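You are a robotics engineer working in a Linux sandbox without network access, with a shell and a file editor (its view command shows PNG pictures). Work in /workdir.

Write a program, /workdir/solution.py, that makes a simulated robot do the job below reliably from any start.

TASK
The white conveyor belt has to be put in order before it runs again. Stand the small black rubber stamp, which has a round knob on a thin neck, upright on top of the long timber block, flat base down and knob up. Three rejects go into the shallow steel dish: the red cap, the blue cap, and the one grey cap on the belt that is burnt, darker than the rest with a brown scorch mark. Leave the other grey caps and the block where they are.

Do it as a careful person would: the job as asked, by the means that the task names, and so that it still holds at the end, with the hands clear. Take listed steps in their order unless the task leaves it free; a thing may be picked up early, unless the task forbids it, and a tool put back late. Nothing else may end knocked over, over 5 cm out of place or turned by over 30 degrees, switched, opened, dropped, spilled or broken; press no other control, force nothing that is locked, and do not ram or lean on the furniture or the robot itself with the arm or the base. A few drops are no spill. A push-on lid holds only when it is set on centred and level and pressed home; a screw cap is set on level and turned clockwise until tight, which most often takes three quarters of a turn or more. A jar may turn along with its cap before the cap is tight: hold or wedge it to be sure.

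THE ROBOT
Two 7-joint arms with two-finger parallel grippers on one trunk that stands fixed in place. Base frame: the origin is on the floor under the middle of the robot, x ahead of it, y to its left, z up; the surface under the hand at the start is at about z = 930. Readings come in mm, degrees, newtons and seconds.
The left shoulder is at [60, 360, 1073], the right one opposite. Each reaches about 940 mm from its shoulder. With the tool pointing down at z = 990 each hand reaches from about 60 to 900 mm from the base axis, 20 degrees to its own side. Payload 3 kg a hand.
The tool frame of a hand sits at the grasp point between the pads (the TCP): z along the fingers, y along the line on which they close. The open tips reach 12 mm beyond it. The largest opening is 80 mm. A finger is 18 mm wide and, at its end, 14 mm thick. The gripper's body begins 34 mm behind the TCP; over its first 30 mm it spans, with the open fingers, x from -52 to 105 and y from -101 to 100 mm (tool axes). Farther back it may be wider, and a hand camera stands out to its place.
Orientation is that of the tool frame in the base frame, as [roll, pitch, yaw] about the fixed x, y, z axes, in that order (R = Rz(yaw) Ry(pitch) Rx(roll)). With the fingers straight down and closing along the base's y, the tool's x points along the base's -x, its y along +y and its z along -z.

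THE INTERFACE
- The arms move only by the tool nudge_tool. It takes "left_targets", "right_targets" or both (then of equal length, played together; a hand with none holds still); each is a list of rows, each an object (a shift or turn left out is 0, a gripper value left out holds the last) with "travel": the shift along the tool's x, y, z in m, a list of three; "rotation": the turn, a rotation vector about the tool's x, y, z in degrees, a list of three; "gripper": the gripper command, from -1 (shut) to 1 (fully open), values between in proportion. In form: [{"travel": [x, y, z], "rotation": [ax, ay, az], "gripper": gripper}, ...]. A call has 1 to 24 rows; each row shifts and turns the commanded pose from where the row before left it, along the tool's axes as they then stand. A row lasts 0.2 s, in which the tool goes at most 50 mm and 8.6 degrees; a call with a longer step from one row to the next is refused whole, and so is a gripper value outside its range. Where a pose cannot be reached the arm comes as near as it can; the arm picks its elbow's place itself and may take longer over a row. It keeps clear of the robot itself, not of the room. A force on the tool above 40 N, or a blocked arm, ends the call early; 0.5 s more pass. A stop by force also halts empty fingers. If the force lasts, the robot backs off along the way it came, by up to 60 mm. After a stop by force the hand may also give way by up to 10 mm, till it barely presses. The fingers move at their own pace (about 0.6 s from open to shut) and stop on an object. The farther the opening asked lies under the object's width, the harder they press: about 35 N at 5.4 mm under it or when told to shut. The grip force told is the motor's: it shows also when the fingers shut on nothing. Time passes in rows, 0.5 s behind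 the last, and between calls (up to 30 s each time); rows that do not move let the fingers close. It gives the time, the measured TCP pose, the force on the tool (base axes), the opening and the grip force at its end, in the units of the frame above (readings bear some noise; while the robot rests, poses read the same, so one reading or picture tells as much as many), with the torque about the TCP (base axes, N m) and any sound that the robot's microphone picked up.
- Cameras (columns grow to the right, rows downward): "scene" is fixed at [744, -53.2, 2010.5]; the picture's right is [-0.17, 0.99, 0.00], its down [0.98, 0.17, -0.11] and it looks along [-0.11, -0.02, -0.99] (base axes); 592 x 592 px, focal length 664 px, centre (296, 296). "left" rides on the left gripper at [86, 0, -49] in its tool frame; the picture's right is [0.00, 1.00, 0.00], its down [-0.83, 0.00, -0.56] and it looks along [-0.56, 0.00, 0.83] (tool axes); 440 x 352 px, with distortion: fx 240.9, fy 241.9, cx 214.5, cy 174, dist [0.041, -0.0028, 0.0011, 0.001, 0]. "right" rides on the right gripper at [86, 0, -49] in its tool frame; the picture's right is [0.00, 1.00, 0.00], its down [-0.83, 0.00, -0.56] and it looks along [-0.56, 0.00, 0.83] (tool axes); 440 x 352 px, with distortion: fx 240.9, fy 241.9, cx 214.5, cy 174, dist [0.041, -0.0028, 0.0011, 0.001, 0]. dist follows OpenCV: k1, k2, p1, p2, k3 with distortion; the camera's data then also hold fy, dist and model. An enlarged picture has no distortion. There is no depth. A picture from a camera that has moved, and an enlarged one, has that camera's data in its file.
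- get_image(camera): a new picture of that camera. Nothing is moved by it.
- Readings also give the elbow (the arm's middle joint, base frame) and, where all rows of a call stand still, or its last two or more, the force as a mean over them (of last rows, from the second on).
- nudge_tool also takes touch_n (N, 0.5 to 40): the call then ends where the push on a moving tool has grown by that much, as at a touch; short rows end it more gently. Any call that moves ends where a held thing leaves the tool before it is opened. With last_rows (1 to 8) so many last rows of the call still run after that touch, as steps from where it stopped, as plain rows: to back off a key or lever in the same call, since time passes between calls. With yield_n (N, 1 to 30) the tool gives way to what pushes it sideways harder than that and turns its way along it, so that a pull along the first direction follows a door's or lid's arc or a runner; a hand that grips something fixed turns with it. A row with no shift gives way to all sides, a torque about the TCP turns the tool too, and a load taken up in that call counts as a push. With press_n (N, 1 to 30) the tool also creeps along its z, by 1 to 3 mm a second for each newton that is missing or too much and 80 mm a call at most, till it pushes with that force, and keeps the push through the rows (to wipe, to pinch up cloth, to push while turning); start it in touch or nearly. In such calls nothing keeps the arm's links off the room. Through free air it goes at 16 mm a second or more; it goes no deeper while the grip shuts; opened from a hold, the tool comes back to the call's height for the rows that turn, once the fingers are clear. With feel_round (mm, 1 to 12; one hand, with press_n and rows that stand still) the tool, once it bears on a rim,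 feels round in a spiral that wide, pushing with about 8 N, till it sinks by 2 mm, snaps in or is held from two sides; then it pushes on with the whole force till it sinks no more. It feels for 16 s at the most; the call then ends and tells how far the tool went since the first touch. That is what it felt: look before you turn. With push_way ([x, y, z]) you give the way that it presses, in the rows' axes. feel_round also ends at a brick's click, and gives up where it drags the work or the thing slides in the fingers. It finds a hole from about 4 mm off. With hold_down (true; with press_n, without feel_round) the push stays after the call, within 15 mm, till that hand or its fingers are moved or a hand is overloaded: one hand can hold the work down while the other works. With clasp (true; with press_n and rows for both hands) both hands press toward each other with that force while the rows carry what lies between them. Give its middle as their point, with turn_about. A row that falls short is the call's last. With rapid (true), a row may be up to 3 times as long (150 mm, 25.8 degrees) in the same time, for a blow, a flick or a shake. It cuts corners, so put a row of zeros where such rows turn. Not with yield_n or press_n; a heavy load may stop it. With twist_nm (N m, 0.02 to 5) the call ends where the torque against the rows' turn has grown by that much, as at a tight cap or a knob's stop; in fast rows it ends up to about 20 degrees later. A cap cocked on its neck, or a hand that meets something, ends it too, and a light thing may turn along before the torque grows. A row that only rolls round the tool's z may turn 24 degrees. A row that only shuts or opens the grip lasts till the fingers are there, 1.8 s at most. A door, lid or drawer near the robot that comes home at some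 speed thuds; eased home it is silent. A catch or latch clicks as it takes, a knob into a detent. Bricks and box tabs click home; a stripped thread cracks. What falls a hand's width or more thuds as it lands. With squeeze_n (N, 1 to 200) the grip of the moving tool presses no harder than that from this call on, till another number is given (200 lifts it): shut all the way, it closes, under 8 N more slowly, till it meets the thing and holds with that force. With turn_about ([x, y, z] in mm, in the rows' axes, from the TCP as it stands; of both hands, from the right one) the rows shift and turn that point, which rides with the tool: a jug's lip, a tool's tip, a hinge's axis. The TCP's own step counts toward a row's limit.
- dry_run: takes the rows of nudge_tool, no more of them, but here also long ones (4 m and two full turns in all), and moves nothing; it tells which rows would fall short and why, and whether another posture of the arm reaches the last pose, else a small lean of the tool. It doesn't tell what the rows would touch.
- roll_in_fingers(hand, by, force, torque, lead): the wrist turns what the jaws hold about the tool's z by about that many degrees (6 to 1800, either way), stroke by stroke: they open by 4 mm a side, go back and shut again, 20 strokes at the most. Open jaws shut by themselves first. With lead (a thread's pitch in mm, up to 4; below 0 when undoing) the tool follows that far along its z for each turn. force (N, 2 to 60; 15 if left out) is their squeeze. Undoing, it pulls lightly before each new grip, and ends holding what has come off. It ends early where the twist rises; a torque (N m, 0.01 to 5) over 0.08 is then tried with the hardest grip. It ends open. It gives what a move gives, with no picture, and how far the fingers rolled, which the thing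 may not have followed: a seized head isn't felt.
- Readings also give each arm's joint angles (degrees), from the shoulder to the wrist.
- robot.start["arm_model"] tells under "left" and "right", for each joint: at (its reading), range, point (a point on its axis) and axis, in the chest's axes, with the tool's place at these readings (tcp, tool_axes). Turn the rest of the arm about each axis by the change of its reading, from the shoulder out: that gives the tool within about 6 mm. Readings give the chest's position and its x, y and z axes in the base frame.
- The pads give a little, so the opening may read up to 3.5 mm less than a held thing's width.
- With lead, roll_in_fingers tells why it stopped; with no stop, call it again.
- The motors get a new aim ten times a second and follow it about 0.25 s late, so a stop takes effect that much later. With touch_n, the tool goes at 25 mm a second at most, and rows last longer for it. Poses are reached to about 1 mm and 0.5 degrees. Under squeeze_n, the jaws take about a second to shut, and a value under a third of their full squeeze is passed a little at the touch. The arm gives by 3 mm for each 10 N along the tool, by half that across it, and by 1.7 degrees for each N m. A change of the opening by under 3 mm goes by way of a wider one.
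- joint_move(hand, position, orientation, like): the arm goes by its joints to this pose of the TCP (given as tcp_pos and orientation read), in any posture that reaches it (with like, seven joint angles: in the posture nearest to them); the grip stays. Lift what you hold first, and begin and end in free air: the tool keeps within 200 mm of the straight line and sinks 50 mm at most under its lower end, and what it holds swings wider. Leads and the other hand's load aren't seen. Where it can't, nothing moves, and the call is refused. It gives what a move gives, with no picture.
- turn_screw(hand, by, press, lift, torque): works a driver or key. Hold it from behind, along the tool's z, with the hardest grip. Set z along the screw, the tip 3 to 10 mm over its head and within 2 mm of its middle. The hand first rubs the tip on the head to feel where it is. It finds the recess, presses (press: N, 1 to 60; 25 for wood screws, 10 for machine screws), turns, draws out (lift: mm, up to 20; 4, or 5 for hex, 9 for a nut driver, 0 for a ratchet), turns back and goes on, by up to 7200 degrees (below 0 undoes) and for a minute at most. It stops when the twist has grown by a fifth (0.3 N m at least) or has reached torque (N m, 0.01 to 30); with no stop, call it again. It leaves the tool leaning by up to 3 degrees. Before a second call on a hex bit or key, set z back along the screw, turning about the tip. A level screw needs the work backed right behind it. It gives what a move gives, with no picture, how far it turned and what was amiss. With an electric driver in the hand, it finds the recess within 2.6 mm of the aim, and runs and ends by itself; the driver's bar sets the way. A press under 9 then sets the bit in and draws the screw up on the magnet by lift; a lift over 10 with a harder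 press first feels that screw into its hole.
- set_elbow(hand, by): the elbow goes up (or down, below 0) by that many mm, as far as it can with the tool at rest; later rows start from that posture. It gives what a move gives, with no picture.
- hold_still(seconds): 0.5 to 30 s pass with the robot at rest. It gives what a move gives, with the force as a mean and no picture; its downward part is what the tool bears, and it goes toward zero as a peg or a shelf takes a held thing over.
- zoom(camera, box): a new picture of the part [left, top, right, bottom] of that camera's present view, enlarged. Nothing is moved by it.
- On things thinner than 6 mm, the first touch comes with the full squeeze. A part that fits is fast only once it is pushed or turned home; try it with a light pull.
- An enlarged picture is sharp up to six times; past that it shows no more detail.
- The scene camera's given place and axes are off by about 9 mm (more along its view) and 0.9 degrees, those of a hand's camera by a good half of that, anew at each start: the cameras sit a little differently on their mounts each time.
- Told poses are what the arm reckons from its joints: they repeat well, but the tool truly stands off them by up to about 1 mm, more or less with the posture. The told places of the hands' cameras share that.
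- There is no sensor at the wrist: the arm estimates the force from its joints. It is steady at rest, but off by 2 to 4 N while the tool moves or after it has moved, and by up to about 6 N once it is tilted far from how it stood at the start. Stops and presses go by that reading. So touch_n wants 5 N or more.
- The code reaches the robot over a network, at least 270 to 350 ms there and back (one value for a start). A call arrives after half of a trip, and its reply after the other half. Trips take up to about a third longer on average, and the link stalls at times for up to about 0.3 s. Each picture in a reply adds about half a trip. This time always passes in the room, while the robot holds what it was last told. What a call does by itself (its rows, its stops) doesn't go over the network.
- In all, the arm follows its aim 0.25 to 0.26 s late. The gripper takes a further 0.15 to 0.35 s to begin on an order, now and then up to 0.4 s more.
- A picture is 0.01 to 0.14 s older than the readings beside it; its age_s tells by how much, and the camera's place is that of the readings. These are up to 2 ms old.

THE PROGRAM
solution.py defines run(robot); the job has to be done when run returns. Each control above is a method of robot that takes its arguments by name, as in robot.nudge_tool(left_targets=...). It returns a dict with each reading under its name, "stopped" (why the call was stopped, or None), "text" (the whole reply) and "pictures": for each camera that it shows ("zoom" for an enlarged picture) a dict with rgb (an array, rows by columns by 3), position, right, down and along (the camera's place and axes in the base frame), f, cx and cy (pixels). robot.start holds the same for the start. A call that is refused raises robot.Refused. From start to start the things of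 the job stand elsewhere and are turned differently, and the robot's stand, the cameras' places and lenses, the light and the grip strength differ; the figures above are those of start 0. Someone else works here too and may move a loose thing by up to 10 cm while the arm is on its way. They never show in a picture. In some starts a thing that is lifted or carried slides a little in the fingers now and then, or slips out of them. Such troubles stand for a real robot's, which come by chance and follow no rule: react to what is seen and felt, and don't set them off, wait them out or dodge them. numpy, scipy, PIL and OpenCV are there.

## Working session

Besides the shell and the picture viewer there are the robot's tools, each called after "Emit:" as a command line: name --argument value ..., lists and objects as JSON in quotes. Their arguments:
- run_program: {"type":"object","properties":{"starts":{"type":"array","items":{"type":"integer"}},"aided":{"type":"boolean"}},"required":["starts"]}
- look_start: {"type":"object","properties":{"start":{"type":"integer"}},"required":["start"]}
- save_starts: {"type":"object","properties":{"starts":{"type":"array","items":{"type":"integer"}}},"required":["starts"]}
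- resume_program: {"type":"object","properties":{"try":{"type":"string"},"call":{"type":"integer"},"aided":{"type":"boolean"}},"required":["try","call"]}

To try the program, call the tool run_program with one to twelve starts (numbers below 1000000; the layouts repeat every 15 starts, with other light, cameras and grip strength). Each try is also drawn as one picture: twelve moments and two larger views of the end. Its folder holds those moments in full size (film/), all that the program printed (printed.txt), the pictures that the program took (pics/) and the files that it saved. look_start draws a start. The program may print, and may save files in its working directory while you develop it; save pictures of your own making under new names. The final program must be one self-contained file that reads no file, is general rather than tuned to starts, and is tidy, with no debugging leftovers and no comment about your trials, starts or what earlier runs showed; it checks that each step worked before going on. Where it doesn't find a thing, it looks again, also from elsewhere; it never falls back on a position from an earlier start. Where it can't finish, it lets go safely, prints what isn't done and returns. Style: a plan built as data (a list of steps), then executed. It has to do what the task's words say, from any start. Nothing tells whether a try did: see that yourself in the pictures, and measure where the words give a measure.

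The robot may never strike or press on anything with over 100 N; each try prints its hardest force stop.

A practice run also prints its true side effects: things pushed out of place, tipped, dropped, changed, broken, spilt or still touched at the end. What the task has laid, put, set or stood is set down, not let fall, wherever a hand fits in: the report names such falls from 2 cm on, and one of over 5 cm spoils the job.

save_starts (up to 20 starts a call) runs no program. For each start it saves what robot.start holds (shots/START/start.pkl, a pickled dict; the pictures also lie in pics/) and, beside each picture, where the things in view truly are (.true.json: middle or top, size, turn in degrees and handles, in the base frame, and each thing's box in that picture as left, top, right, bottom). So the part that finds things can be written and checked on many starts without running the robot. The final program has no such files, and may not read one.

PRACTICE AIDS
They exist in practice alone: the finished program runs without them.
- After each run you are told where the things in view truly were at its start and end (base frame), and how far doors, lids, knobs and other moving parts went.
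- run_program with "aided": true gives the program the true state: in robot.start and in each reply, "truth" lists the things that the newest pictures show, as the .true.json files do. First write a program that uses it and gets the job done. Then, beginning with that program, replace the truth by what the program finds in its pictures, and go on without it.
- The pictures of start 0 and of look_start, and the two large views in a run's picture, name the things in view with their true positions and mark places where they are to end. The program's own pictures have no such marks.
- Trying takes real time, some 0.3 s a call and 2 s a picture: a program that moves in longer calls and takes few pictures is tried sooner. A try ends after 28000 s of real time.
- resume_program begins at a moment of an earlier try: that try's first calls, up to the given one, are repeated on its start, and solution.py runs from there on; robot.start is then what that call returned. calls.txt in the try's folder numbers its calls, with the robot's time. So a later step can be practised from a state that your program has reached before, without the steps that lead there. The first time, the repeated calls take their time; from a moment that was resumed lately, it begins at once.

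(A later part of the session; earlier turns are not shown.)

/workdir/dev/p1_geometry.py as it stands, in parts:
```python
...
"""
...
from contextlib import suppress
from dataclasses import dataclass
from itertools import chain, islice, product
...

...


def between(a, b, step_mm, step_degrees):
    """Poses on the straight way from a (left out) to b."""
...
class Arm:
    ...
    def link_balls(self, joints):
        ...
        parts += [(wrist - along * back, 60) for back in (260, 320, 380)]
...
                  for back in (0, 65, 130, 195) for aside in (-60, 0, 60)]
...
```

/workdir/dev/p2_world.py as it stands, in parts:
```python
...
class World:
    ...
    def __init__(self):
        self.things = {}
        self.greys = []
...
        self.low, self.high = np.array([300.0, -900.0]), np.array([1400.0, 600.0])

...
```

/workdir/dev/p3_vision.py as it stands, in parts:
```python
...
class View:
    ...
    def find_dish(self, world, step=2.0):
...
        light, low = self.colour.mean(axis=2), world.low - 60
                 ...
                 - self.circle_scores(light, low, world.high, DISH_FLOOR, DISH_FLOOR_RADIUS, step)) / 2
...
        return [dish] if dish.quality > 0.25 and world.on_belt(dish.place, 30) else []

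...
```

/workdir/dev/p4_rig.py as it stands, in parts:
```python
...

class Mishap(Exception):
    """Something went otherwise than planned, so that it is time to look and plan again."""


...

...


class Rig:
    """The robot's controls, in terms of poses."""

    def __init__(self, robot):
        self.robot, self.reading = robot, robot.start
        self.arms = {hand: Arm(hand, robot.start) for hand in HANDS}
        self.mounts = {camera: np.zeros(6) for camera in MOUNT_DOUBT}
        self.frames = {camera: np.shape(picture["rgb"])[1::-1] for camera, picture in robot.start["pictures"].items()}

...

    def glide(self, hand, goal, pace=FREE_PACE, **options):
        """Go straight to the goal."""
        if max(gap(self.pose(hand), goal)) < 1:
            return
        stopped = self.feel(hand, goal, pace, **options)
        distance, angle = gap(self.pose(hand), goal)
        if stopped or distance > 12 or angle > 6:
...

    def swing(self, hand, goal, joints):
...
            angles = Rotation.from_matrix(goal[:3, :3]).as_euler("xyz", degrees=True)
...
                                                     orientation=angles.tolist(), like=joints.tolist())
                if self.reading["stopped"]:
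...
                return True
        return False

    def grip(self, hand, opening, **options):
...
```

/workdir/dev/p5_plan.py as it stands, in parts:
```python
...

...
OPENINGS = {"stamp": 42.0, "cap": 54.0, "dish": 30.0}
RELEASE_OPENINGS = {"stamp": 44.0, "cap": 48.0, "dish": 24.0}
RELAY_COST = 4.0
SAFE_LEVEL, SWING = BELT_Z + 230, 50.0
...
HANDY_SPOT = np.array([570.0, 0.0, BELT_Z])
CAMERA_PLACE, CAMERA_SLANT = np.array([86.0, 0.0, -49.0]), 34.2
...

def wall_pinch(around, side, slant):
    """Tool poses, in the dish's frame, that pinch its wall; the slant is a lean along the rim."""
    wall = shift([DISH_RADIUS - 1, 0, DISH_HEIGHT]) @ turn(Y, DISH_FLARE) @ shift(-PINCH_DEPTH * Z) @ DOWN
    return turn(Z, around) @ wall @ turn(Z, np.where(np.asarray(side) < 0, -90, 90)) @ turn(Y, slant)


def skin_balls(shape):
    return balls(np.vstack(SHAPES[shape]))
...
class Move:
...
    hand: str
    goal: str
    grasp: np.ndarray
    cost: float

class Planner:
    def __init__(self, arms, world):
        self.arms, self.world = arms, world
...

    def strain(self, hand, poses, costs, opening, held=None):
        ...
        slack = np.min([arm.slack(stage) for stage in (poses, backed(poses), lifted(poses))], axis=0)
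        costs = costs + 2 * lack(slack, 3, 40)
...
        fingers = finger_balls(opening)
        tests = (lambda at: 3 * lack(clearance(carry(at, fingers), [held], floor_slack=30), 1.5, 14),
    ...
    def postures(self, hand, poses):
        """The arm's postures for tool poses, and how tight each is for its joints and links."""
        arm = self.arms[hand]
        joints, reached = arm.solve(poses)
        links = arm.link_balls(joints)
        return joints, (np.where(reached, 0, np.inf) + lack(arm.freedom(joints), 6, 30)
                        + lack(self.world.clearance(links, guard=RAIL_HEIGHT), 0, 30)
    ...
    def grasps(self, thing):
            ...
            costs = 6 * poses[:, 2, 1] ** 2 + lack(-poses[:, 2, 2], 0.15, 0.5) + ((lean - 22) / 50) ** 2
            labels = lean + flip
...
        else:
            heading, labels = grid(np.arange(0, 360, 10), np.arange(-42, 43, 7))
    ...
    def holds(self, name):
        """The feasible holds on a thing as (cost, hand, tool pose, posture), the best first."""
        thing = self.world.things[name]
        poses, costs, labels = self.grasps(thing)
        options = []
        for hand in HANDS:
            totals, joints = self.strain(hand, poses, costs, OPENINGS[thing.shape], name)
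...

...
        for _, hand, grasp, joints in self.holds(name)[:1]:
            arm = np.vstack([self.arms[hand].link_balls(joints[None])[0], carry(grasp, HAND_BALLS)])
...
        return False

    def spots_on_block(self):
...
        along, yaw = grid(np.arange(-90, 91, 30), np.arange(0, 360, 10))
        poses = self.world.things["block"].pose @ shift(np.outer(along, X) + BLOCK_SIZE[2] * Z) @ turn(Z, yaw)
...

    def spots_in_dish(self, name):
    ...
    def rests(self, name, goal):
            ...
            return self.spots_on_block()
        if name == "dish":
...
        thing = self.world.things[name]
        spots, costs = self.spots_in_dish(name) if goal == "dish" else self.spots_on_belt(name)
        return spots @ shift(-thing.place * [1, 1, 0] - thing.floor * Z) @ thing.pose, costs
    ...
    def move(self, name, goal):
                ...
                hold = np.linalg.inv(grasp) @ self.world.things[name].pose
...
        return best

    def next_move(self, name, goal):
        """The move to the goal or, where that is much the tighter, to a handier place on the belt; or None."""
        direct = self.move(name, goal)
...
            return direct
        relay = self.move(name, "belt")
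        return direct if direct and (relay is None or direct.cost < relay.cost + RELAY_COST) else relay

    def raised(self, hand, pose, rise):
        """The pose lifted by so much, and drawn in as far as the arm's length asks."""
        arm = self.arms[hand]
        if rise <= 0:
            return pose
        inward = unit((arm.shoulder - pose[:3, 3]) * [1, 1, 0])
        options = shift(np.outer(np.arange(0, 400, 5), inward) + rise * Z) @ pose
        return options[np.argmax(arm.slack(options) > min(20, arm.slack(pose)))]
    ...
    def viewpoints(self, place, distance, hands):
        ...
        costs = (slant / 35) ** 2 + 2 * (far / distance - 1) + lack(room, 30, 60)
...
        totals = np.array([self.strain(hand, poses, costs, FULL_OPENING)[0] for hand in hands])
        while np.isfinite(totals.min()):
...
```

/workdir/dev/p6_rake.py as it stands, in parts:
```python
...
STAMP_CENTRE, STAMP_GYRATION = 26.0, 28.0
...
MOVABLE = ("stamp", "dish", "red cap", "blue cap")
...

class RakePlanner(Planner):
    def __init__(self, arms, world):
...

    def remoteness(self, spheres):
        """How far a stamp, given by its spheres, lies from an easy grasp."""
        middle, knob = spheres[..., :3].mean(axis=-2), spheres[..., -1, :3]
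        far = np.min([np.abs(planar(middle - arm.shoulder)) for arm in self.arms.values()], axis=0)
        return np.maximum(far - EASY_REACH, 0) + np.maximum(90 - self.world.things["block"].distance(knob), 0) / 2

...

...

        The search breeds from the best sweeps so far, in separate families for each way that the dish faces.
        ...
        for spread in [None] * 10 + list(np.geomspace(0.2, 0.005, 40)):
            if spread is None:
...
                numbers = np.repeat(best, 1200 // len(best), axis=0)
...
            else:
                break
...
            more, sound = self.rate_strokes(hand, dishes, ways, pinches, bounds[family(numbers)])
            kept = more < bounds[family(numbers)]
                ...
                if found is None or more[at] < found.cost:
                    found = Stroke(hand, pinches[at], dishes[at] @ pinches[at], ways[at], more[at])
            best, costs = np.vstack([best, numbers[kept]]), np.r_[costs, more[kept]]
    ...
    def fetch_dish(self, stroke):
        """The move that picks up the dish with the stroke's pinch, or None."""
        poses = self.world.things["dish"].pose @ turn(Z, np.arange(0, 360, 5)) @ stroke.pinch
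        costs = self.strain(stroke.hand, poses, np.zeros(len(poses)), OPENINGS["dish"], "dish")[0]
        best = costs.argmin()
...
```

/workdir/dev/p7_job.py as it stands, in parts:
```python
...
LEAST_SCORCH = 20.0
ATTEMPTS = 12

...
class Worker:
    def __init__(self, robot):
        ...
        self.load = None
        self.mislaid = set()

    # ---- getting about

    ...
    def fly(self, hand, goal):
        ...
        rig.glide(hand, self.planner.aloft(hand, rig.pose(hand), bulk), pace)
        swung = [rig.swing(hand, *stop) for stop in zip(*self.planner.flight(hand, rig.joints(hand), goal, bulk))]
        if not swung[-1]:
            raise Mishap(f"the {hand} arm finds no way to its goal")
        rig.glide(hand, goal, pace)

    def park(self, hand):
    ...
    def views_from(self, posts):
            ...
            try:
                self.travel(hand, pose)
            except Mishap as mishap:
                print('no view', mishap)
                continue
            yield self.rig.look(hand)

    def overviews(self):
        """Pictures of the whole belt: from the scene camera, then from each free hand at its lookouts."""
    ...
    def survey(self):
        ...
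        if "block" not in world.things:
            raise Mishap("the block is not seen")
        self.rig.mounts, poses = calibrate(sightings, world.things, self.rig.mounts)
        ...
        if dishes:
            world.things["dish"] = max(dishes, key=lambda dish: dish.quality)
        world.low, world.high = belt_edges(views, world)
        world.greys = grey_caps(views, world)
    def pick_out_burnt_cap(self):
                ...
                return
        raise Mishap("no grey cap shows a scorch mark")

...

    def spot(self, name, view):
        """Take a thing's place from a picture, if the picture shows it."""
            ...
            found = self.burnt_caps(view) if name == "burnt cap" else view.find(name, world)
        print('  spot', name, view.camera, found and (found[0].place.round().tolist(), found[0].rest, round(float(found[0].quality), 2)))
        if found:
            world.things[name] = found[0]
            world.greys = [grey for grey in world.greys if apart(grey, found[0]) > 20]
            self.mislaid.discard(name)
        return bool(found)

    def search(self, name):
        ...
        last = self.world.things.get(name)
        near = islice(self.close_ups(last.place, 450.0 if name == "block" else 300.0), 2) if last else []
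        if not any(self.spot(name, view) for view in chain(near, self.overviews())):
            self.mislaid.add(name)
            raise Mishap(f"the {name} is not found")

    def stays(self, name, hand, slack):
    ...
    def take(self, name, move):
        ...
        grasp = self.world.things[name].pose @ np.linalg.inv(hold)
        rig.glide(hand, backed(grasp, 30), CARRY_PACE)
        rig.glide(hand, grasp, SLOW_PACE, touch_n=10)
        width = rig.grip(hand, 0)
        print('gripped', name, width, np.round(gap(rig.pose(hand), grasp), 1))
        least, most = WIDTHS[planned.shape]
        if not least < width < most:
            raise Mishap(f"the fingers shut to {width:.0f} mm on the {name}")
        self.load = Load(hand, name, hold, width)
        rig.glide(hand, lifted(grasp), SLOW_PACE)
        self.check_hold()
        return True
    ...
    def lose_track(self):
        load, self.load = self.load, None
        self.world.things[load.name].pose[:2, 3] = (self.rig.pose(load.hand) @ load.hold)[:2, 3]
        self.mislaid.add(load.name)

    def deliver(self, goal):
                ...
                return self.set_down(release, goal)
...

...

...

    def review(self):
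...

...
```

```bash
cd /workdir/dev; python3 - <<'E'
def edit(f,pairs):
    s=open(f).read()
    for a,b in pairs:
        assert s.count(a)==1,(f,a,s.count(a))
        s=s.replace(a,b)
    open(f,'w').write(s)

edit('p1_geometry.py',[
("""        parts += [(wrist - along * back + axes[:, 5] * aside, 52)""","""        parts += [(wrist - along * back + axes[:, 5] * aside, 64)"""),
('''def between(a, b,''','''def twist(pose):
    """A pose's turn about the vertical, once it has toppled back to level by the shortest way."""
    return np.degrees(np.arctan2(pose[1, 0] - pose[0, 1], pose[0, 0] + pose[1, 1]))


def between(a, b,'''),
("from contextlib import suppress\n","import warnings\nfrom contextlib import suppress\n"),
])

edit('p2_world.py',[
("""        self.greys = []
""","""        self.greys = []
        self.dish_home = None
"""),
])

edit('p3_vision.py',[
("""        dish = Thing("dish", shift([*(low + step * summit(score)), BELT_Z]), quality=float(score.max()))
""","""        yaw = twist(world.things["dish"].pose) if "dish" in world.things else 0.0
        dish = Thing("dish", shift([*(low + step * summit(score)), BELT_Z]) @ turn(Z, yaw), quality=float(score.max()))
"""),
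('''        """The dish, known by the dark wall between the circles of its rim and its floor."""''',
 '''        """The dish, known by the dark wall between the circles of its rim and its floor; its turn cannot be seen."""'''),
])

edit('p4_rig.py',[
('''class Rig:''','''class Hindrance(Mishap):
    """A hand could not get to a pose."""

    def __init__(self, hand, pose, reason):
        super().__init__(f"the {hand} hand cannot go on: {reason}")
        self.hand, self.pose = hand, pose


class Rig:'''),
('''        if stopped or distance > 12 or angle > 6:
            raise Mishap(f"the {hand} hand ended {distance:.0f} mm from its aim ({stopped or 'out of reach'})")
''','''        if stopped or distance > 12 or angle > 6:
            raise Hindrance(hand, goal, stopped or "its aim is out of reach")
'''),
('''        """Go by the joints, through free air, to the goal in the given posture."""
        angles = Rotation.from_matrix(goal[:3, :3]).as_euler("xyz", degrees=True)
        try:
            self.reading = self.robot.joint_move(hand=hand, position=goal[:3, 3].tolist(),
                                                 orientation=angles.tolist(), like=joints.tolist())
        except self.robot.Refused:
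            return False
        if self.reading["stopped"]:
            raise Mishap(f"the {hand} arm was stopped ({self.reading['stopped']})")
        return True
''','''        """Go by the joints, through free air, to the goal in the given posture, or else to a place just short of it."""
        with warnings.catch_warnings():
            warnings.simplefilter("ignore")
            angles = Rotation.from_matrix(goal[:3, :3]).as_euler("xyz", degrees=True)
        inward = unit((self.arms[hand].shoulder - goal[:3, 3]) * [1, 1, 0])
        for short in (0, 10, 25, 45, 70):
            with suppress(self.robot.Refused):
                self.reading = self.robot.joint_move(hand=hand, position=(goal[:3, 3] + short * inward).tolist(),
                                                     orientation=angles.tolist(), like=joints.tolist())
                if self.reading["stopped"]:
                    raise Hindrance(hand, goal, self.reading["stopped"])
                return True
        return False
'''),
])

edit('p5_plan.py',[
('''def skin_balls(shape):''','''def wall_pinch(around, side, slant):
    """Tool poses, in the dish's frame, that pinch its wall; the slant is a lean along the rim."""
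    wall = shift([DISH_RADIUS - 1, 0, DISH_HEIGHT]) @ turn(Y, DISH_FLARE) @ shift(-PINCH_DEPTH * Z) @ DOWN
    return turn(Z, around) @ wall @ turn(Z, np.where(np.asarray(side) < 0, -90, 90)) @ turn(Y, slant)


def skin_balls(shape):'''),
("HOVER, LIFT, FLOOR_GAP, PAD_END = 70.0, 30.0, 2.5, 12.0","HOVER, LIFT, FLOOR_GAP, PAD_END, PINCH_DEPTH = 70.0, 30.0, 2.5, 12.0, 4.0"),
('''    """How one hand takes a thing and where it lets go of it."""
    hand: str
    goal: str
    grasp: np.ndarray
    release: np.ndarray
''','''    """How one hand takes a thing, and where it brings it."""
    hand: str
    goal: str
    grasp: np.ndarray
'''),
('''        self.arms, self.world = arms, world
''','''        self.arms, self.world = arms, world
        self.hindered = {hand: [] for hand in arms}
'''),
('''        costs = costs + 2 * lack(slack, 3, 40)
''','''        costs = costs + 2 * lack(slack, 3, 40)
        for pose in self.hindered[hand]:
            near = np.linalg.norm(poses[:, :3, 3] - pose[:3, 3], axis=1) < 2 * HOVER
            costs += 4 * near * (np.linalg.norm(rotation_vector(pose[:3, :3].T @ poses[:, :3, :3]), axis=1) < 30)
'''),
('''            labels = lean + flip
        else:''','''            labels = lean + flip
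        elif thing.shape == "dish":
            around, side, slant = grid(np.arange(0, 360, 10), [-1, 1], [-30, -15, 0, 15, 30])
            return thing.pose @ wall_pinch(around, side, slant), (slant / 30) ** 2, around // 30 + 12 * side
        else:'''),
('''    def spots_on_block(self):
        """Upright poses along the block's top, dearer where an arm still has to pass for a cap."""
''','''    def lies_past_block(self, name):
        """Whether the arm that fetches a thing would pass where the stamp is to stand."""
        for _, hand, grasp, joints in self.holds(name)[:1]:
            arm = np.vstack([self.arms[hand].link_balls(joints[None])[0], carry(grasp, HAND_BALLS)])
            arm = carry(np.linalg.inv(self.world.things["block"].pose), arm)
            return bool((box_distance(arm[:, :3], *STAMP_ROOM) - arm[:, 3]).min() < 20)
        return False

    def spots_on_block(self):
        """Upright poses along the block's top, and their costs."""
'''),
('''        costs = (along / 100) ** 2 + 1.5 * np.sin(np.radians(yaw)) ** 2
        for name in set(REJECTS) & set(self.world.things):
            for _, hand, grasp, joints in self.holds(name)[:1]:
                arm = np.vstack([self.arms[hand].link_balls(joints[None])[0], carry(grasp, HAND_BALLS)])
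                room = (stamp_distance(apply(np.linalg.inv(poses), arm[:, :3])) - arm[:, 3]).min(axis=1)
                costs += 4 * lack(room, -50, 60).clip(max=1)
        return poses, costs
''','''        return poses, (along / 80) ** 2 + 1.5 * np.sin(np.radians(yaw)) ** 2
'''),
('''HANDY_SPOT =''','''STAMP_ROOM = ((-110, -25, BLOCK_SIZE[2]), (110, 25, BLOCK_SIZE[2] + 80))
HANDY_SPOT ='''),
('''        thing = self.world.things[name]
        if name == "dish":
            return thing.pose[None], np.zeros(1)
''','''        if name == "dish":
            return self.world.dish_home @ turn(Z, np.zeros(1)), np.zeros(1)
        thing = self.world.things[name]
'''),
("""                release, more = self.release(name, rests, hand, hold, joints)
                if cost + more < (np.inf if best is None else best.cost):
                    best = Move(hand, goal, grasp, release, cost + more)""","""                cost += self.release(name, rests, hand, hold, joints)[1]
                if cost < (np.inf if best is None else best.cost):
                    best = Move(hand, goal, grasp, cost)"""),
('''        if direct and direct.cost < RELAY_COST:
''','''        if goal == "belt" or (direct and direct.cost < RELAY_COST):
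'''),
('''        arm = self.arms[hand]
        if rise <= 0:
            return pose
''','''        arm = self.arms[hand]
        if rise <= 0:
            return pose
'''),
('''        costs[self.world.hidden(place, apply(poses, CAMERA_PLACE[None])[:, 0], 15)] += 10
''','''        costs[self.world.hidden(place, apply(poses, CAMERA_PLACE[None])[:, 0], 4)] = np.inf
'''),
])

edit('p6_rake.py',[
('''def wall_pinch(around, side, slant):
    """Tool poses, in the dish's frame, that pinch its wall; the slant is a lean along the rim."""
    wall = shift([DISH_RADIUS - 1, 0, DISH_HEIGHT]) @ turn(Y, DISH_FLARE) @ shift(-PINCH_DEPTH * Z) @ DOWN
    return turn(Z, around) @ wall @ turn(Z, np.where(np.asarray(side) < 0, -90, 90)) @ turn(Y, slant)


''',''),
("PINCH_DEPTH, RUN_UP, EASY_REACH = 4.0, 6.0, 760.0","RUN_UP, EASY_REACH = 6.0, 760.0"),
('''class RakePlanner(Planner):
''','''class RakePlanner(Planner):
    def __init__(self, arms, world):
        super().__init__(arms, world)
        self.chance = np.random.default_rng(0)

'''),
('''    def stroke(self, hand, pinch=None):
        """The best sweep that a search finds for a hand, with the given pinch on the dish or with any; or None.
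''','''    def stroke(self, hand):
        """The best sweep that a search finds for a hand, or None.
'''),
('''        chance = np.random.default_rng(0)

        def unpack(numbers):
            pinches = wall_pinch(*numbers.T[6:]) if pinch is None else turn(Z, numbers[:, 6]) @ pinch
            return *self.placed(*numbers.T[:6]), pinches

''','''
'''),
('''            if spread is None:
                numbers = chance.uniform(low, high, (1500, len(low)))
            else:
                numbers = np.repeat(best, 1200 // len(best), axis=0)
                numbers = np.clip(numbers + spread * (high - low) * chance.laplace(0, 0.4, numbers.shape), low, high)
            dishes, ways, pinches = unpack(numbers)
''','''            if spread is None:
                numbers = self.chance.uniform(low, high, (1500, len(low)))
            elif len(best):
                numbers = np.repeat(best, 1200 // len(best), axis=0)
                numbers += spread * (high - low) * self.chance.laplace(0, 0.4, numbers.shape)
            else:
                break
            numbers = numbers.clip(low, high)
            (dishes, ways), pinches = self.placed(*numbers.T[:6]), wall_pinch(*numbers.T[6:])
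'''),
("more[at]); fn = numbers[at]","more[at])"),
("""        print('stroke', hand, best[costs.argmin()].round(), costs.min().round(1), found and (fn.round(), found.cost.round(1)))
""",""),
("""        print('fetch', costs.min())
""",""),
('Move(stroke.hand, "belt", poses[best], poses[best], costs[best])','Move(stroke.hand, "belt", poses[best], costs[best])'),
])
E
grep -n "hidden" p*.py
```

```text
p2_world.py:102:    def hidden(self, points, eyes, margin=2.0):
p3_vision.py:134:        return free if world is None else free & ~world.hidden(points, self.eye)
p5_plan.py:231:        costs[self.world.hidden(place, apply(poses, CAMERA_PLACE[None])[:, 0], 4)] = np.inf
```

```bash
cd /workdir/dev; cat > ed.py <<'E'
def edit(f,pairs):
    s=open('/workdir/dev/'+f).read()
    for a,b in pairs:
        assert s.count(a)==1,(f,a,s.count(a))
        s=s.replace(a,b)
    open('/workdir/dev/'+f,'w').write(s)
def span(f,a,b,new):
    s=open('/workdir/dev/'+f).read(); i=s.index(a); j=len(s) if b is None else s.index(b,i)
    open('/workdir/dev/'+f,'w').write(s[:i]+new+s[j:])
E
python3 - <<'E'
from ed import *
edit('p1_geometry.py',[("from dataclasses import dataclass","from dataclasses import dataclass, replace")])
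span('p4_rig.py','class Mishap','class Rig:','''class Mishap(Exception):
    """Something went otherwise than planned, so that it is time to look and plan again."""
    weight = 1


class DeadEnd(Mishap):
    """Looking or planning has come to nothing."""
    weight = 4


class Hindrance(Mishap):
    """A hand could not get to a pose."""
    weight = 2

    def __init__(self, hand, pose, reason):
        super().__init__(f"the {hand} hand cannot go on: {reason}")
        self.hand, self.pose = hand, pose


''')
edit('p4_rig.py',[
('''        if max(gap(self.pose(hand), goal)) < 1:
            return
        stopped = self.feel(hand, goal, pace, **options)
        distance, angle = gap(self.pose(hand), goal)
        if stopped or distance > 12 or angle > 6:
            raise Hindrance(hand, goal, stopped or "its aim is out of reach")
''','''        if max(gap(self.pose(hand), goal)) < 2:
            return
        self.feel(hand, goal, pace, **options)
        self.check_stop(hand, goal)
        distance, angle = gap(self.pose(hand), goal)
        if distance > 12 or angle > 6:
            raise Hindrance(hand, goal, "its aim is out of reach")
'''),
('''                if self.reading["stopped"]:
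                    raise Hindrance(hand, goal, self.reading["stopped"])
''','''                self.check_stop(hand, goal)
'''),
('''    def glide(self''','''    def check_stop(self, hand, goal):
        stopped = self.reading["stopped"]
        if stopped and "left the tool" in stopped:
            raise Mishap(f"the {hand} hand has lost what it held")
        if stopped:
            raise Hindrance(hand, goal, stopped)

    def glide(self'''),
])
edit('p5_plan.py',[
('''    """How one hand takes a thing, and where it brings it."""
    hand: str
    goal: str
    grasp: np.ndarray
''','''    """How one hand takes a thing, and in what pose it leaves it at the goal."""
    hand: str
    goal: str
    grasp: np.ndarray
    rest: np.ndarray
'''),
("""                cost += self.release(name, rests, hand, hold, joints)[1]
                if cost < (np.inf if best is None else best.cost):
                    best = Move(hand, goal, grasp, cost)""","""                release, more = self.release(name, rests, hand, hold, joints)
                if cost + more < (np.inf if best is None else best.cost):
                    best = Move(hand, goal, grasp, release @ hold, cost + more)"""),
("RELAY_COST = 4.0","RELAY_COST = 3.0"),
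])
span('p5_plan.py','    def next_move','    def raised','''    def next_move(self, name, goal):
        """The move to the goal or, where two moves are much the easier, to a handier place on the belt; or None."""
        direct = self.move(name, goal)
        if goal == "belt" or (direct and direct.cost < RELAY_COST):
            return direct
        relay = self.move(name, "belt")
        if not (direct and relay):
            return direct or relay
        thing = self.world.things[name]
        self.world.things[name] = replace(thing, pose=relay.rest, floor=BELT_Z)
        onward = self.move(name, goal)
        self.world.things[name] = thing
        return relay if onward and relay.cost + onward.cost + RELAY_COST < direct.cost else direct

''')
edit('p6_rake.py',[
('''        poses = self.world.things["dish"].pose @ turn(Z, np.arange(0, 360, 5)) @ stroke.pinch
        costs = self.strain(stroke.hand, poses, np.zeros(len(poses)), OPENINGS["dish"], "dish")[0]
        best = costs.argmin()
        return Move(stroke.hand, "belt", poses[best], costs[best]) if np.isfinite(costs[best]) else None
''','''        dish, home = self.world.things["dish"].pose, self.world.dish_home
        pinches = turn(Z, np.arange(0, 360, 5)) @ stroke.pinch
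        costs = np.zeros(len(pinches))
        for place in (dish, home):
            costs = self.strain(stroke.hand, place @ pinches, costs, OPENINGS["dish"], "dish")[0]
        return Move(stroke.hand, "belt", dish @ pinches[costs.argmin()], home, costs.min()) if costs.min() < np.inf else None
'''),
])

edit('p7_job.py',[
("ATTEMPTS = 12","ATTEMPTS, PATIENCE = 20, 10"),
("""        self.mislaid = set()
""","""        self.mislaid = set()
        self.dish_borrowed = False
"""),
("""        swung = [rig.swing(hand, *stop) for stop in zip(*self.planner.flight(hand, rig.joints(hand), goal, bulk))]
        if not swung[-1]:
            raise Mishap(f"the {hand} arm finds no way to its goal")
        rig.glide(hand, goal, pace)
""","""        poses, postures = self.planner.flight(hand, rig.joints(hand), goal, bulk)
        for pose, joints in zip(poses, postures):
            if not rig.swing(hand, pose, joints):
                rig.glide(hand, pose, pace)
        rig.glide(hand, poses[-1], pace)
        rig.glide(hand, goal, pace)
"""),
("""            try:
                self.travel(hand, pose)
            except Mishap as mishap:
                print('no view', mishap)
                continue
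            yield self.rig.look(hand)
""","""            try:
                self.travel(hand, pose)
            except Hindrance as hindrance:
                print(f"A view is left out, as {hindrance}")
            else:
                yield self.rig.look(hand)
"""),
('raise Mishap("the block is not seen")','raise DeadEnd("the block is not seen")'),
('raise Mishap("no grey cap shows a scorch mark")','raise DeadEnd("no grey cap shows a scorch mark")'),
('''            world.things["dish"] = max(dishes, key=lambda dish: dish.quality)
''','''            self.note_dish(max(dishes, key=lambda dish: dish.quality))
'''),
('''    def spot(self, name, view):''','''    def note_dish(self, dish):
        """Take in a sighting of the dish. Its home, and the caps in it, go along where someone else has moved it."""
        world, last = self.world, self.world.things.get("dish")
        if last and apart(last, dish) < 15 and dish.quality < last.quality - 0.1 and "dish" not in self.mislaid:
            return
        if last is None or (apart(last, dish) > 20 and not self.dish_borrowed):
            world.dish_home = dish.pose
            for name in self.caps_in_dish():
                world.things[name].pose = shift(dish.place - last.place) @ world.things[name].pose
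        world.things["dish"] = dish
        self.dish_borrowed &= max(gap(world.dish_home, dish.pose)) > 20

    def caps_in_dish(self):
        return [name for name in REJECTS if name in self.world.things and self.world.in_dish(self.world.things[name].place)]

    def spot(self, name, view):'''),
('''        print('  spot', name, view.camera, found and (found[0].place.round().tolist(), found[0].rest, round(float(found[0].quality), 2)))
        if found:
            world.things[name] = found[0]
            world.greys = [grey for grey in world.greys if apart(grey, found[0]) > 20]
            self.mislaid.discard(name)
        return bool(found)
''','''        if not found:
            return False
        if name == "dish":
            self.note_dish(found[0])
        else:
            world.things[name] = found[0]
        if name == "burnt cap":
            world.greys = [grey for grey in world.greys if apart(grey, found[0]) > 20]
        self.mislaid.discard(name)
        return True
'''),
('''        near = islice(self.close_ups(last.place, 450.0 if name == "block" else 300.0), 2) if last else []
''','''        near = islice(self.close_ups(last.place + 10 * Z, 300.0), 2) if last and name != "block" else []
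'''),
('''            raise Mishap(f"the {name} is not found")
''','''            raise DeadEnd(f"the {name} is not found")

    def locate(self, *names):
        for name in names:
            if name not in self.world.things or name in self.mislaid:
                self.search(name)
'''),
('''        rig.glide(hand, backed(grasp, 30), CARRY_PACE)
''','''        self.mislaid.add(name)
        rig.glide(hand, backed(grasp, 30), CARRY_PACE)
'''),
('''        print('gripped', name, width, np.round(gap(rig.pose(hand), grasp), 1))
''',''),
('''        self.load = Load(hand, name, hold, width)
''','''        self.load = Load(hand, name, hold, width)
        self.dish_borrowed |= name == "dish"
'''),
('''        self.world.things[load.name].pose[:2, 3] = (self.rig.pose(load.hand) @ load.hold)[:2, 3]
        self.mislaid.add(load.name)
''','''        thing, held = self.world.things[load.name], self.rig.pose(load.hand) @ load.hold
        thing.pose = shift((held[:3, 3] - thing.place) * [1, 1, 0]) @ thing.pose
        if load.name == "dish":
            thing.pose = shift(thing.place) @ turn(Z, twist(held))
'''),
('''        raise Mishap(f"there is no way to leave''','''        raise DeadEnd(f"there is no way to leave'''),
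('''        print('set down', load.name, bool(touched), (rig.pose(load.hand)[:3, 3] - release[:3, 3]).round(1), rig.reading[load.hand + '_contact_force'], rig.opening(load.hand))
''',''),
])
span('p7_job.py','    def arrived','    def review','''    def carry_out(self, name, move):
        """Make a move and see where the thing ends. Tells False where the thing had been moved beforehand."""
        if not self.take(name, move):
            return False
        self.deliver(move.goal)
        if not self.spot(name, self.rig.look(move.hand)):
            self.search(name)
        return True

    def make_way(self, name):
        """Bring a cap forward while there is no stamp on the block for the arm to sweep off."""
        self.locate("block", name)
        move = self.planner.lies_past_block(name) and self.planner.move(name, "belt")
        return not move or self.carry_out(name, move)

    def arrived(self, name, goal):
        thing = self.world.things[name]
        if goal == "dish":
            return bool(self.world.in_dish(thing.place))
        return thing.rest == "standing" and thing.floor == BLOCK_TOP

    def bring(self, name, goal):
        """One try at bringing a thing to its goal, or nearer to it; tells whether it is seen to be there."""
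        self.locate(goal, name)
        if not self.arrived(name, goal):
            move = self.planner.next_move(name, goal)
            if move:
                self.carry_out(name, move)
            elif name == "stamp":
                self.rake()
            else:
                raise DeadEnd(f"no hand can take hold of the {name}")
        return self.arrived(name, goal)

    # ---- raking

    def rake(self):
        """Sweep the stamp nearer with the empty dish, and put the dish back."""
        world, planner = self.world, self.planner
        self.locate("dish")
        if self.caps_in_dish():
            raise DeadEnd("the stamp lies out of reach, and the dish is no longer free to serve as a rake")
        hands = sorted(HANDS, key=lambda hand: np.linalg.norm(world.things["stamp"].place - planner.arms[hand].shoulder))
        stroke = next((stroke for stroke in map(planner.stroke, hands) if stroke and planner.fetch_dish(stroke)), None)
        if stroke is None:
            raise DeadEnd("the stamp lies out of reach, even for the dish as a rake")
        if self.take("dish", planner.fetch_dish(stroke)):
            self.mislaid.add("stamp")
            self.sweep(stroke)
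            self.deliver("belt")
            self.stow()
            scene = self.rig.look("scene")
            for name in MOVABLE:
                self.spot(name, scene)

    def sweep(self, stroke):
        """Dip the dish in behind the stamp, draw it along, and lift it out; a firm touch ends the dip or the draw."""
        rig, planner, hand, stamp = self.rig, self.planner, stroke.hand, self.world.things["stamp"]
        self.fly(hand, planner.swung_up(hand, stroke.start, 120))
        self.check_hold()
        rig.glide(hand, planner.swung_up(hand, stroke.start, 40), CARRY_PACE)
        rig.feel(hand, stroke.start, SLOW_PACE, touch_n=12)
        dipped = rig.pose(hand)
        if gap(dipped, stroke.start)[0] < 15:
            rig.feel(hand, shift(stroke.way) @ stroke.start, SLOW_PACE, touch_n=25)
            stamp.pose = shift((rig.pose(hand) - dipped)[:3, 3] * [1, 1, 0]) @ stamp.pose
            rig.glide(hand, shift(-8 * unit(stroke.way)) @ rig.pose(hand), SLOW_PACE)
        rig.glide(hand, planner.swung_up(hand, rig.pose(hand), 120), CARRY_PACE)
        self.check_hold()

    def return_dish(self):
        """One try at putting the dish back, if it has served as a rake; tells whether it is seen to be in its place."""
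        self.locate("dish")
        if self.dish_borrowed:
            move = self.planner.move("dish", "belt")
            if move is None:
                raise DeadEnd("no hand can take hold of the dish")
            self.carry_out("dish", move)
        return not self.dish_borrowed

''')
span('p7_job.py','TIDYING = [',None,'''TIDYING = [
    Step("stand the stamp on the block", Worker.bring, ("stamp", "block")),
    Step("leave the dish in its place", Worker.return_dish),
    *(Step(f"put the {name} into the dish", Worker.bring, (name, "dish")) for name in REJECTS),
]
PLAN = [
    Step("survey the belt", Worker.survey),
    Step("pick out the burnt cap", Worker.pick_out_burnt_cap),
    *(Step(f"have the {name} on the near side of the block", Worker.make_way, (name,)) for name in REJECTS),
    *TIDYING,
    Step("look the work over", Worker.review),
    *TIDYING,
    Step("draw the hands clear", Worker.stow),
]


def execute(worker, step):
    """Try a step till it works, and tell whether it did. A step that has more to do tells False."""
    patience = PATIENCE
    for _ in range(ATTEMPTS):
        try:
            if step.action(worker, *step.arguments) in (True, None):
                return True
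        except Exception as trouble:
            print(f"Trying to {step.what}: {trouble}")
            if isinstance(trouble, Hindrance):
                worker.planner.hindered[trouble.hand].append(trouble.pose)
            worker.recover()
            patience -= getattr(trouble, "weight", DeadEnd.weight)
            if patience <= 0:
                break
    return False


def run(robot):
    worker = Worker(robot)
    done = {step.what: execute(worker, step) for step in PLAN}
    undone = [what for what, worked in done.items() if not worked]
    print("Not done: " + "; ".join(undone) if undone else "All done.")
''')
E
cat > hook.py <<'E'
import pickle, time as _time, traceback as _tb, builtins as _b
_run = run
_W = [None]
def log(*a):
    open('log.txt', 'a').write('%s: %s\n' % (_W[0] and _W[0].rig.robot.n, ' '.join(map(str, a))))
def print(*a):
    s = ' '.join(map(str, a)); log(s); _b.print(s[:170])
    import sys
    e = sys.exc_info()[1]
    if e is not None and not isinstance(e, Mishap): log(_tb.format_exc())
class _Spy:
    def __init__(self, robot): self.r = robot; self.start = robot.start; self.Refused = robot.Refused; self.n = 0; self.truth = robot.start.get('truth'); self.trace = []
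    def __getattr__(self, name):
        def call(**kw):
            try: out = getattr(self.r, name)(**kw)
            except self.r.Refused as e:
                log('   [refused]', name, str(e)[:60]); raise
            self.n += 1
            if out.get('truth') and out.get('pictures'): self.truth = out['truth']
            if name in ('nudge_tool', 'joint_move'):
                self.trace.append((self.n, name, {k: v for k, v in out.items() if k not in ('pictures', 'text', 'truth', 'arm_model')}))
            return out
        return call
def _wrap(cls, name, after):
    f = getattr(cls, name)
    def g(self, *a, **k):
        t = _time.time(); r = f(self, *a, **k); after(self, r, _time.time() - t, *a); return r
    setattr(cls, name, g)
def _saw(self, v, t, *a):
    c = dict(v.__dict__, rgb=None, colour=v.colour.astype(np.float16), framed=v.framed.astype(np.float16)); W = _W[0].world
    pickle.dump(dict(view=c, n=self.robot.n, things={n: t.__dict__ for n, t in W.things.items()}, greys=[g.__dict__ for g in W.greys], low=W.low, high=W.high, home=W.dish_home, mounts=self.mounts,
                     load=_W[0].load and _W[0].load.__dict__, poses={h: self.pose(h) for h in HANDS}, joints={h: self.joints(h) for h in HANDS}, truth=self.robot.truth), open('view%03d.pkl' % self.robot.n, 'wb'))
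_wrap(Rig, 'look', _saw)
def _spotted(self, r, t, name, view):
    th = self.world.things.get(name)
    log('  spot', name, view.camera, '%s %s %.2f%s' % (th.place.round().astype(int), th.rest[:4], th.quality, ' yaw %.0f' % twist(th.pose) if name == 'dish' else '') if r else '-')
_wrap(Worker, 'spot', _spotted)
_wrap(Worker, 'survey', lambda s, r, t: log('survey', s.world.low, s.world.high, {n: th.place[:2].round().astype(int).tolist() for n, th in s.world.things.items()}, len(s.world.greys)))
_take = Worker.take
def _spy_take(self, name, move):
    log('take', name, move.hand, move.goal, '%.1f' % move.cost); r = _take(self, name, move)
    if r: log('  held', self.load.width)
    return r
Worker.take = _spy_take
_letgo = Worker.let_go
def _spy_letgo(self, hand, opening):
    if self.load: log('  let go', self.load.name, ((self.rig.pose(hand) @ self.load.hold)[:3, 3] - self.world.things[self.load.name].place).round(1), self.rig.opening(hand))
    _letgo(self, hand, opening)
Worker.let_go = _spy_letgo
_wrap(RakePlanner, 'stroke', lambda s, r, t, hand: log('stroke', hand, r and 'way %s cost %.1f slack %.0f' % (r.way[:2].round(), r.cost, s.arms[hand].slack(r.start)), '%.0fs' % t))
_feel = Rig.feel
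def _spy_feel(self, hand, goal, pace, **k):
    r = _feel(self, hand, goal, pace, **k)
    if k.get('touch_n', 0) > 10: log('  rake', k, bool(r), np.round(gap(self.pose(hand), goal), 1), self.reading[hand + '_contact_force'])
    return r
Rig.feel = _spy_feel
_init = Worker.__init__
def _spy_init(self, robot): _W[0] = self; _init(self, robot)
Worker.__init__ = _spy_init
def run(robot):
    np.set_printoptions(precision=1, suppress=True, linewidth=200); t0 = _time.time(); spy = _Spy(robot)
    try: _run(spy)
    finally: pickle.dump(spy.trace, open('trace.pkl', 'wb'))
    log('real %.0f s' % (_time.time() - t0))
E
sed -i "s/keep\['mounts'\]=d.get('mounts')/keep['mounts']=d.get('mounts'); keep['home']=d.get('home')/; s/    w.load=_d/    W.dish_home=_d['home'] if _d['home'] is not None else W.things['dish'].pose\n    w.load=_d/; /global print/d" resume.py
sed -i "s/W.low,W.high=d\['low'\],d\['high'\]/W.low,W.high=d['low'],d['high']; W.dish_home=d.get('home')/" replay.py
python3 build.py hook.py
cat > /tmp/t1.py <<'E'
from replay import *
from study import start
for s,n in ((2,179),(8,48),(6,47),(2,50),(4,51),(9,48),(12,47),(11,47),(7,48),(13,48),(1,50)):
    v,W,d=load(sorted(f for f in glob.glob(f'/workdir/runs/013_start{s}/view*.pkl') if int(f[-7:-4])>n)[0]); P=RakePlanner({h:Arm(h,start(s)) for h in HANDS},W)
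    out=[]
    for name,goal in (('stamp','block'),)*(n<100)+tuple((c,'dish') for c in REJECTS):
        t=time.time(); m=P.next_move(name,goal)
        out.append(f"{name[:4]} {'PAST ' if name!='stamp' and P.lies_past_block(name) else ''}{m and (m.hand[0],m.goal,round(float(m.cost),1))} {time.time()-t:.0f}s")
    print(s,' | '.join(out),flush=True)
E
./py /tmp/t1.py
```

```text
1758 lines
2 red  ('r', 'dish', 2.3) 0s | blue ('r', 'dish', 5.3) 3s | burn ('r', 'dish', 5.5) 3s
8 stam ('l', 'block', 1.6) 0s | red  ('r', 'dish', 0.7) 1s | blue PAST ('l', 'belt', 2.7) 0s | burn ('r', 'dish', 1.9) 1s
6 stam ('l', 'block', 0.9) 0s | red  ('r', 'dish', 0.7) 1s | blue ('l', 'belt', 5.3) 0s | burn ('r', 'dish', 3.3) 1s
2 stam ('r', 'block', 6.5) 1s | red  ('r', 'dish', 2.4) 1s | blue ('r', 'dish', 2.8) 1s | burn ('r', 'dish', 1.8) 1s
4 stam ('r', 'block', 7.3) 1s | red  None 0s | blue ('l', 'belt', 1.4) 2s | burn ('r', 'dish', 2.7) 1sTraceback (most recent call last):
  File "/tmp/t1.py", line 7, in <module>
    t=time.time(); m=P.next_move(name,goal)
                     ~~~~~~~~~~~^^^^^^^^^^^
  File "/workdir/dev/p5_plan.py", line 186, in next_move
    direct = self.move(name, goal)
  File "/workdir/dev/p5_plan.py", line 175, in move
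    rests, best = self.rests(name, goal), None
                  ~~~~~~~~~~^^^^^^^^^^^^
  File "/workdir/dev/p5_plan.py", line 162, in rests
    thing = self.world.things[name]
            ~~~~~~~~~~~~~~~~~^^^^^^
KeyError: 'burnt cap'
```

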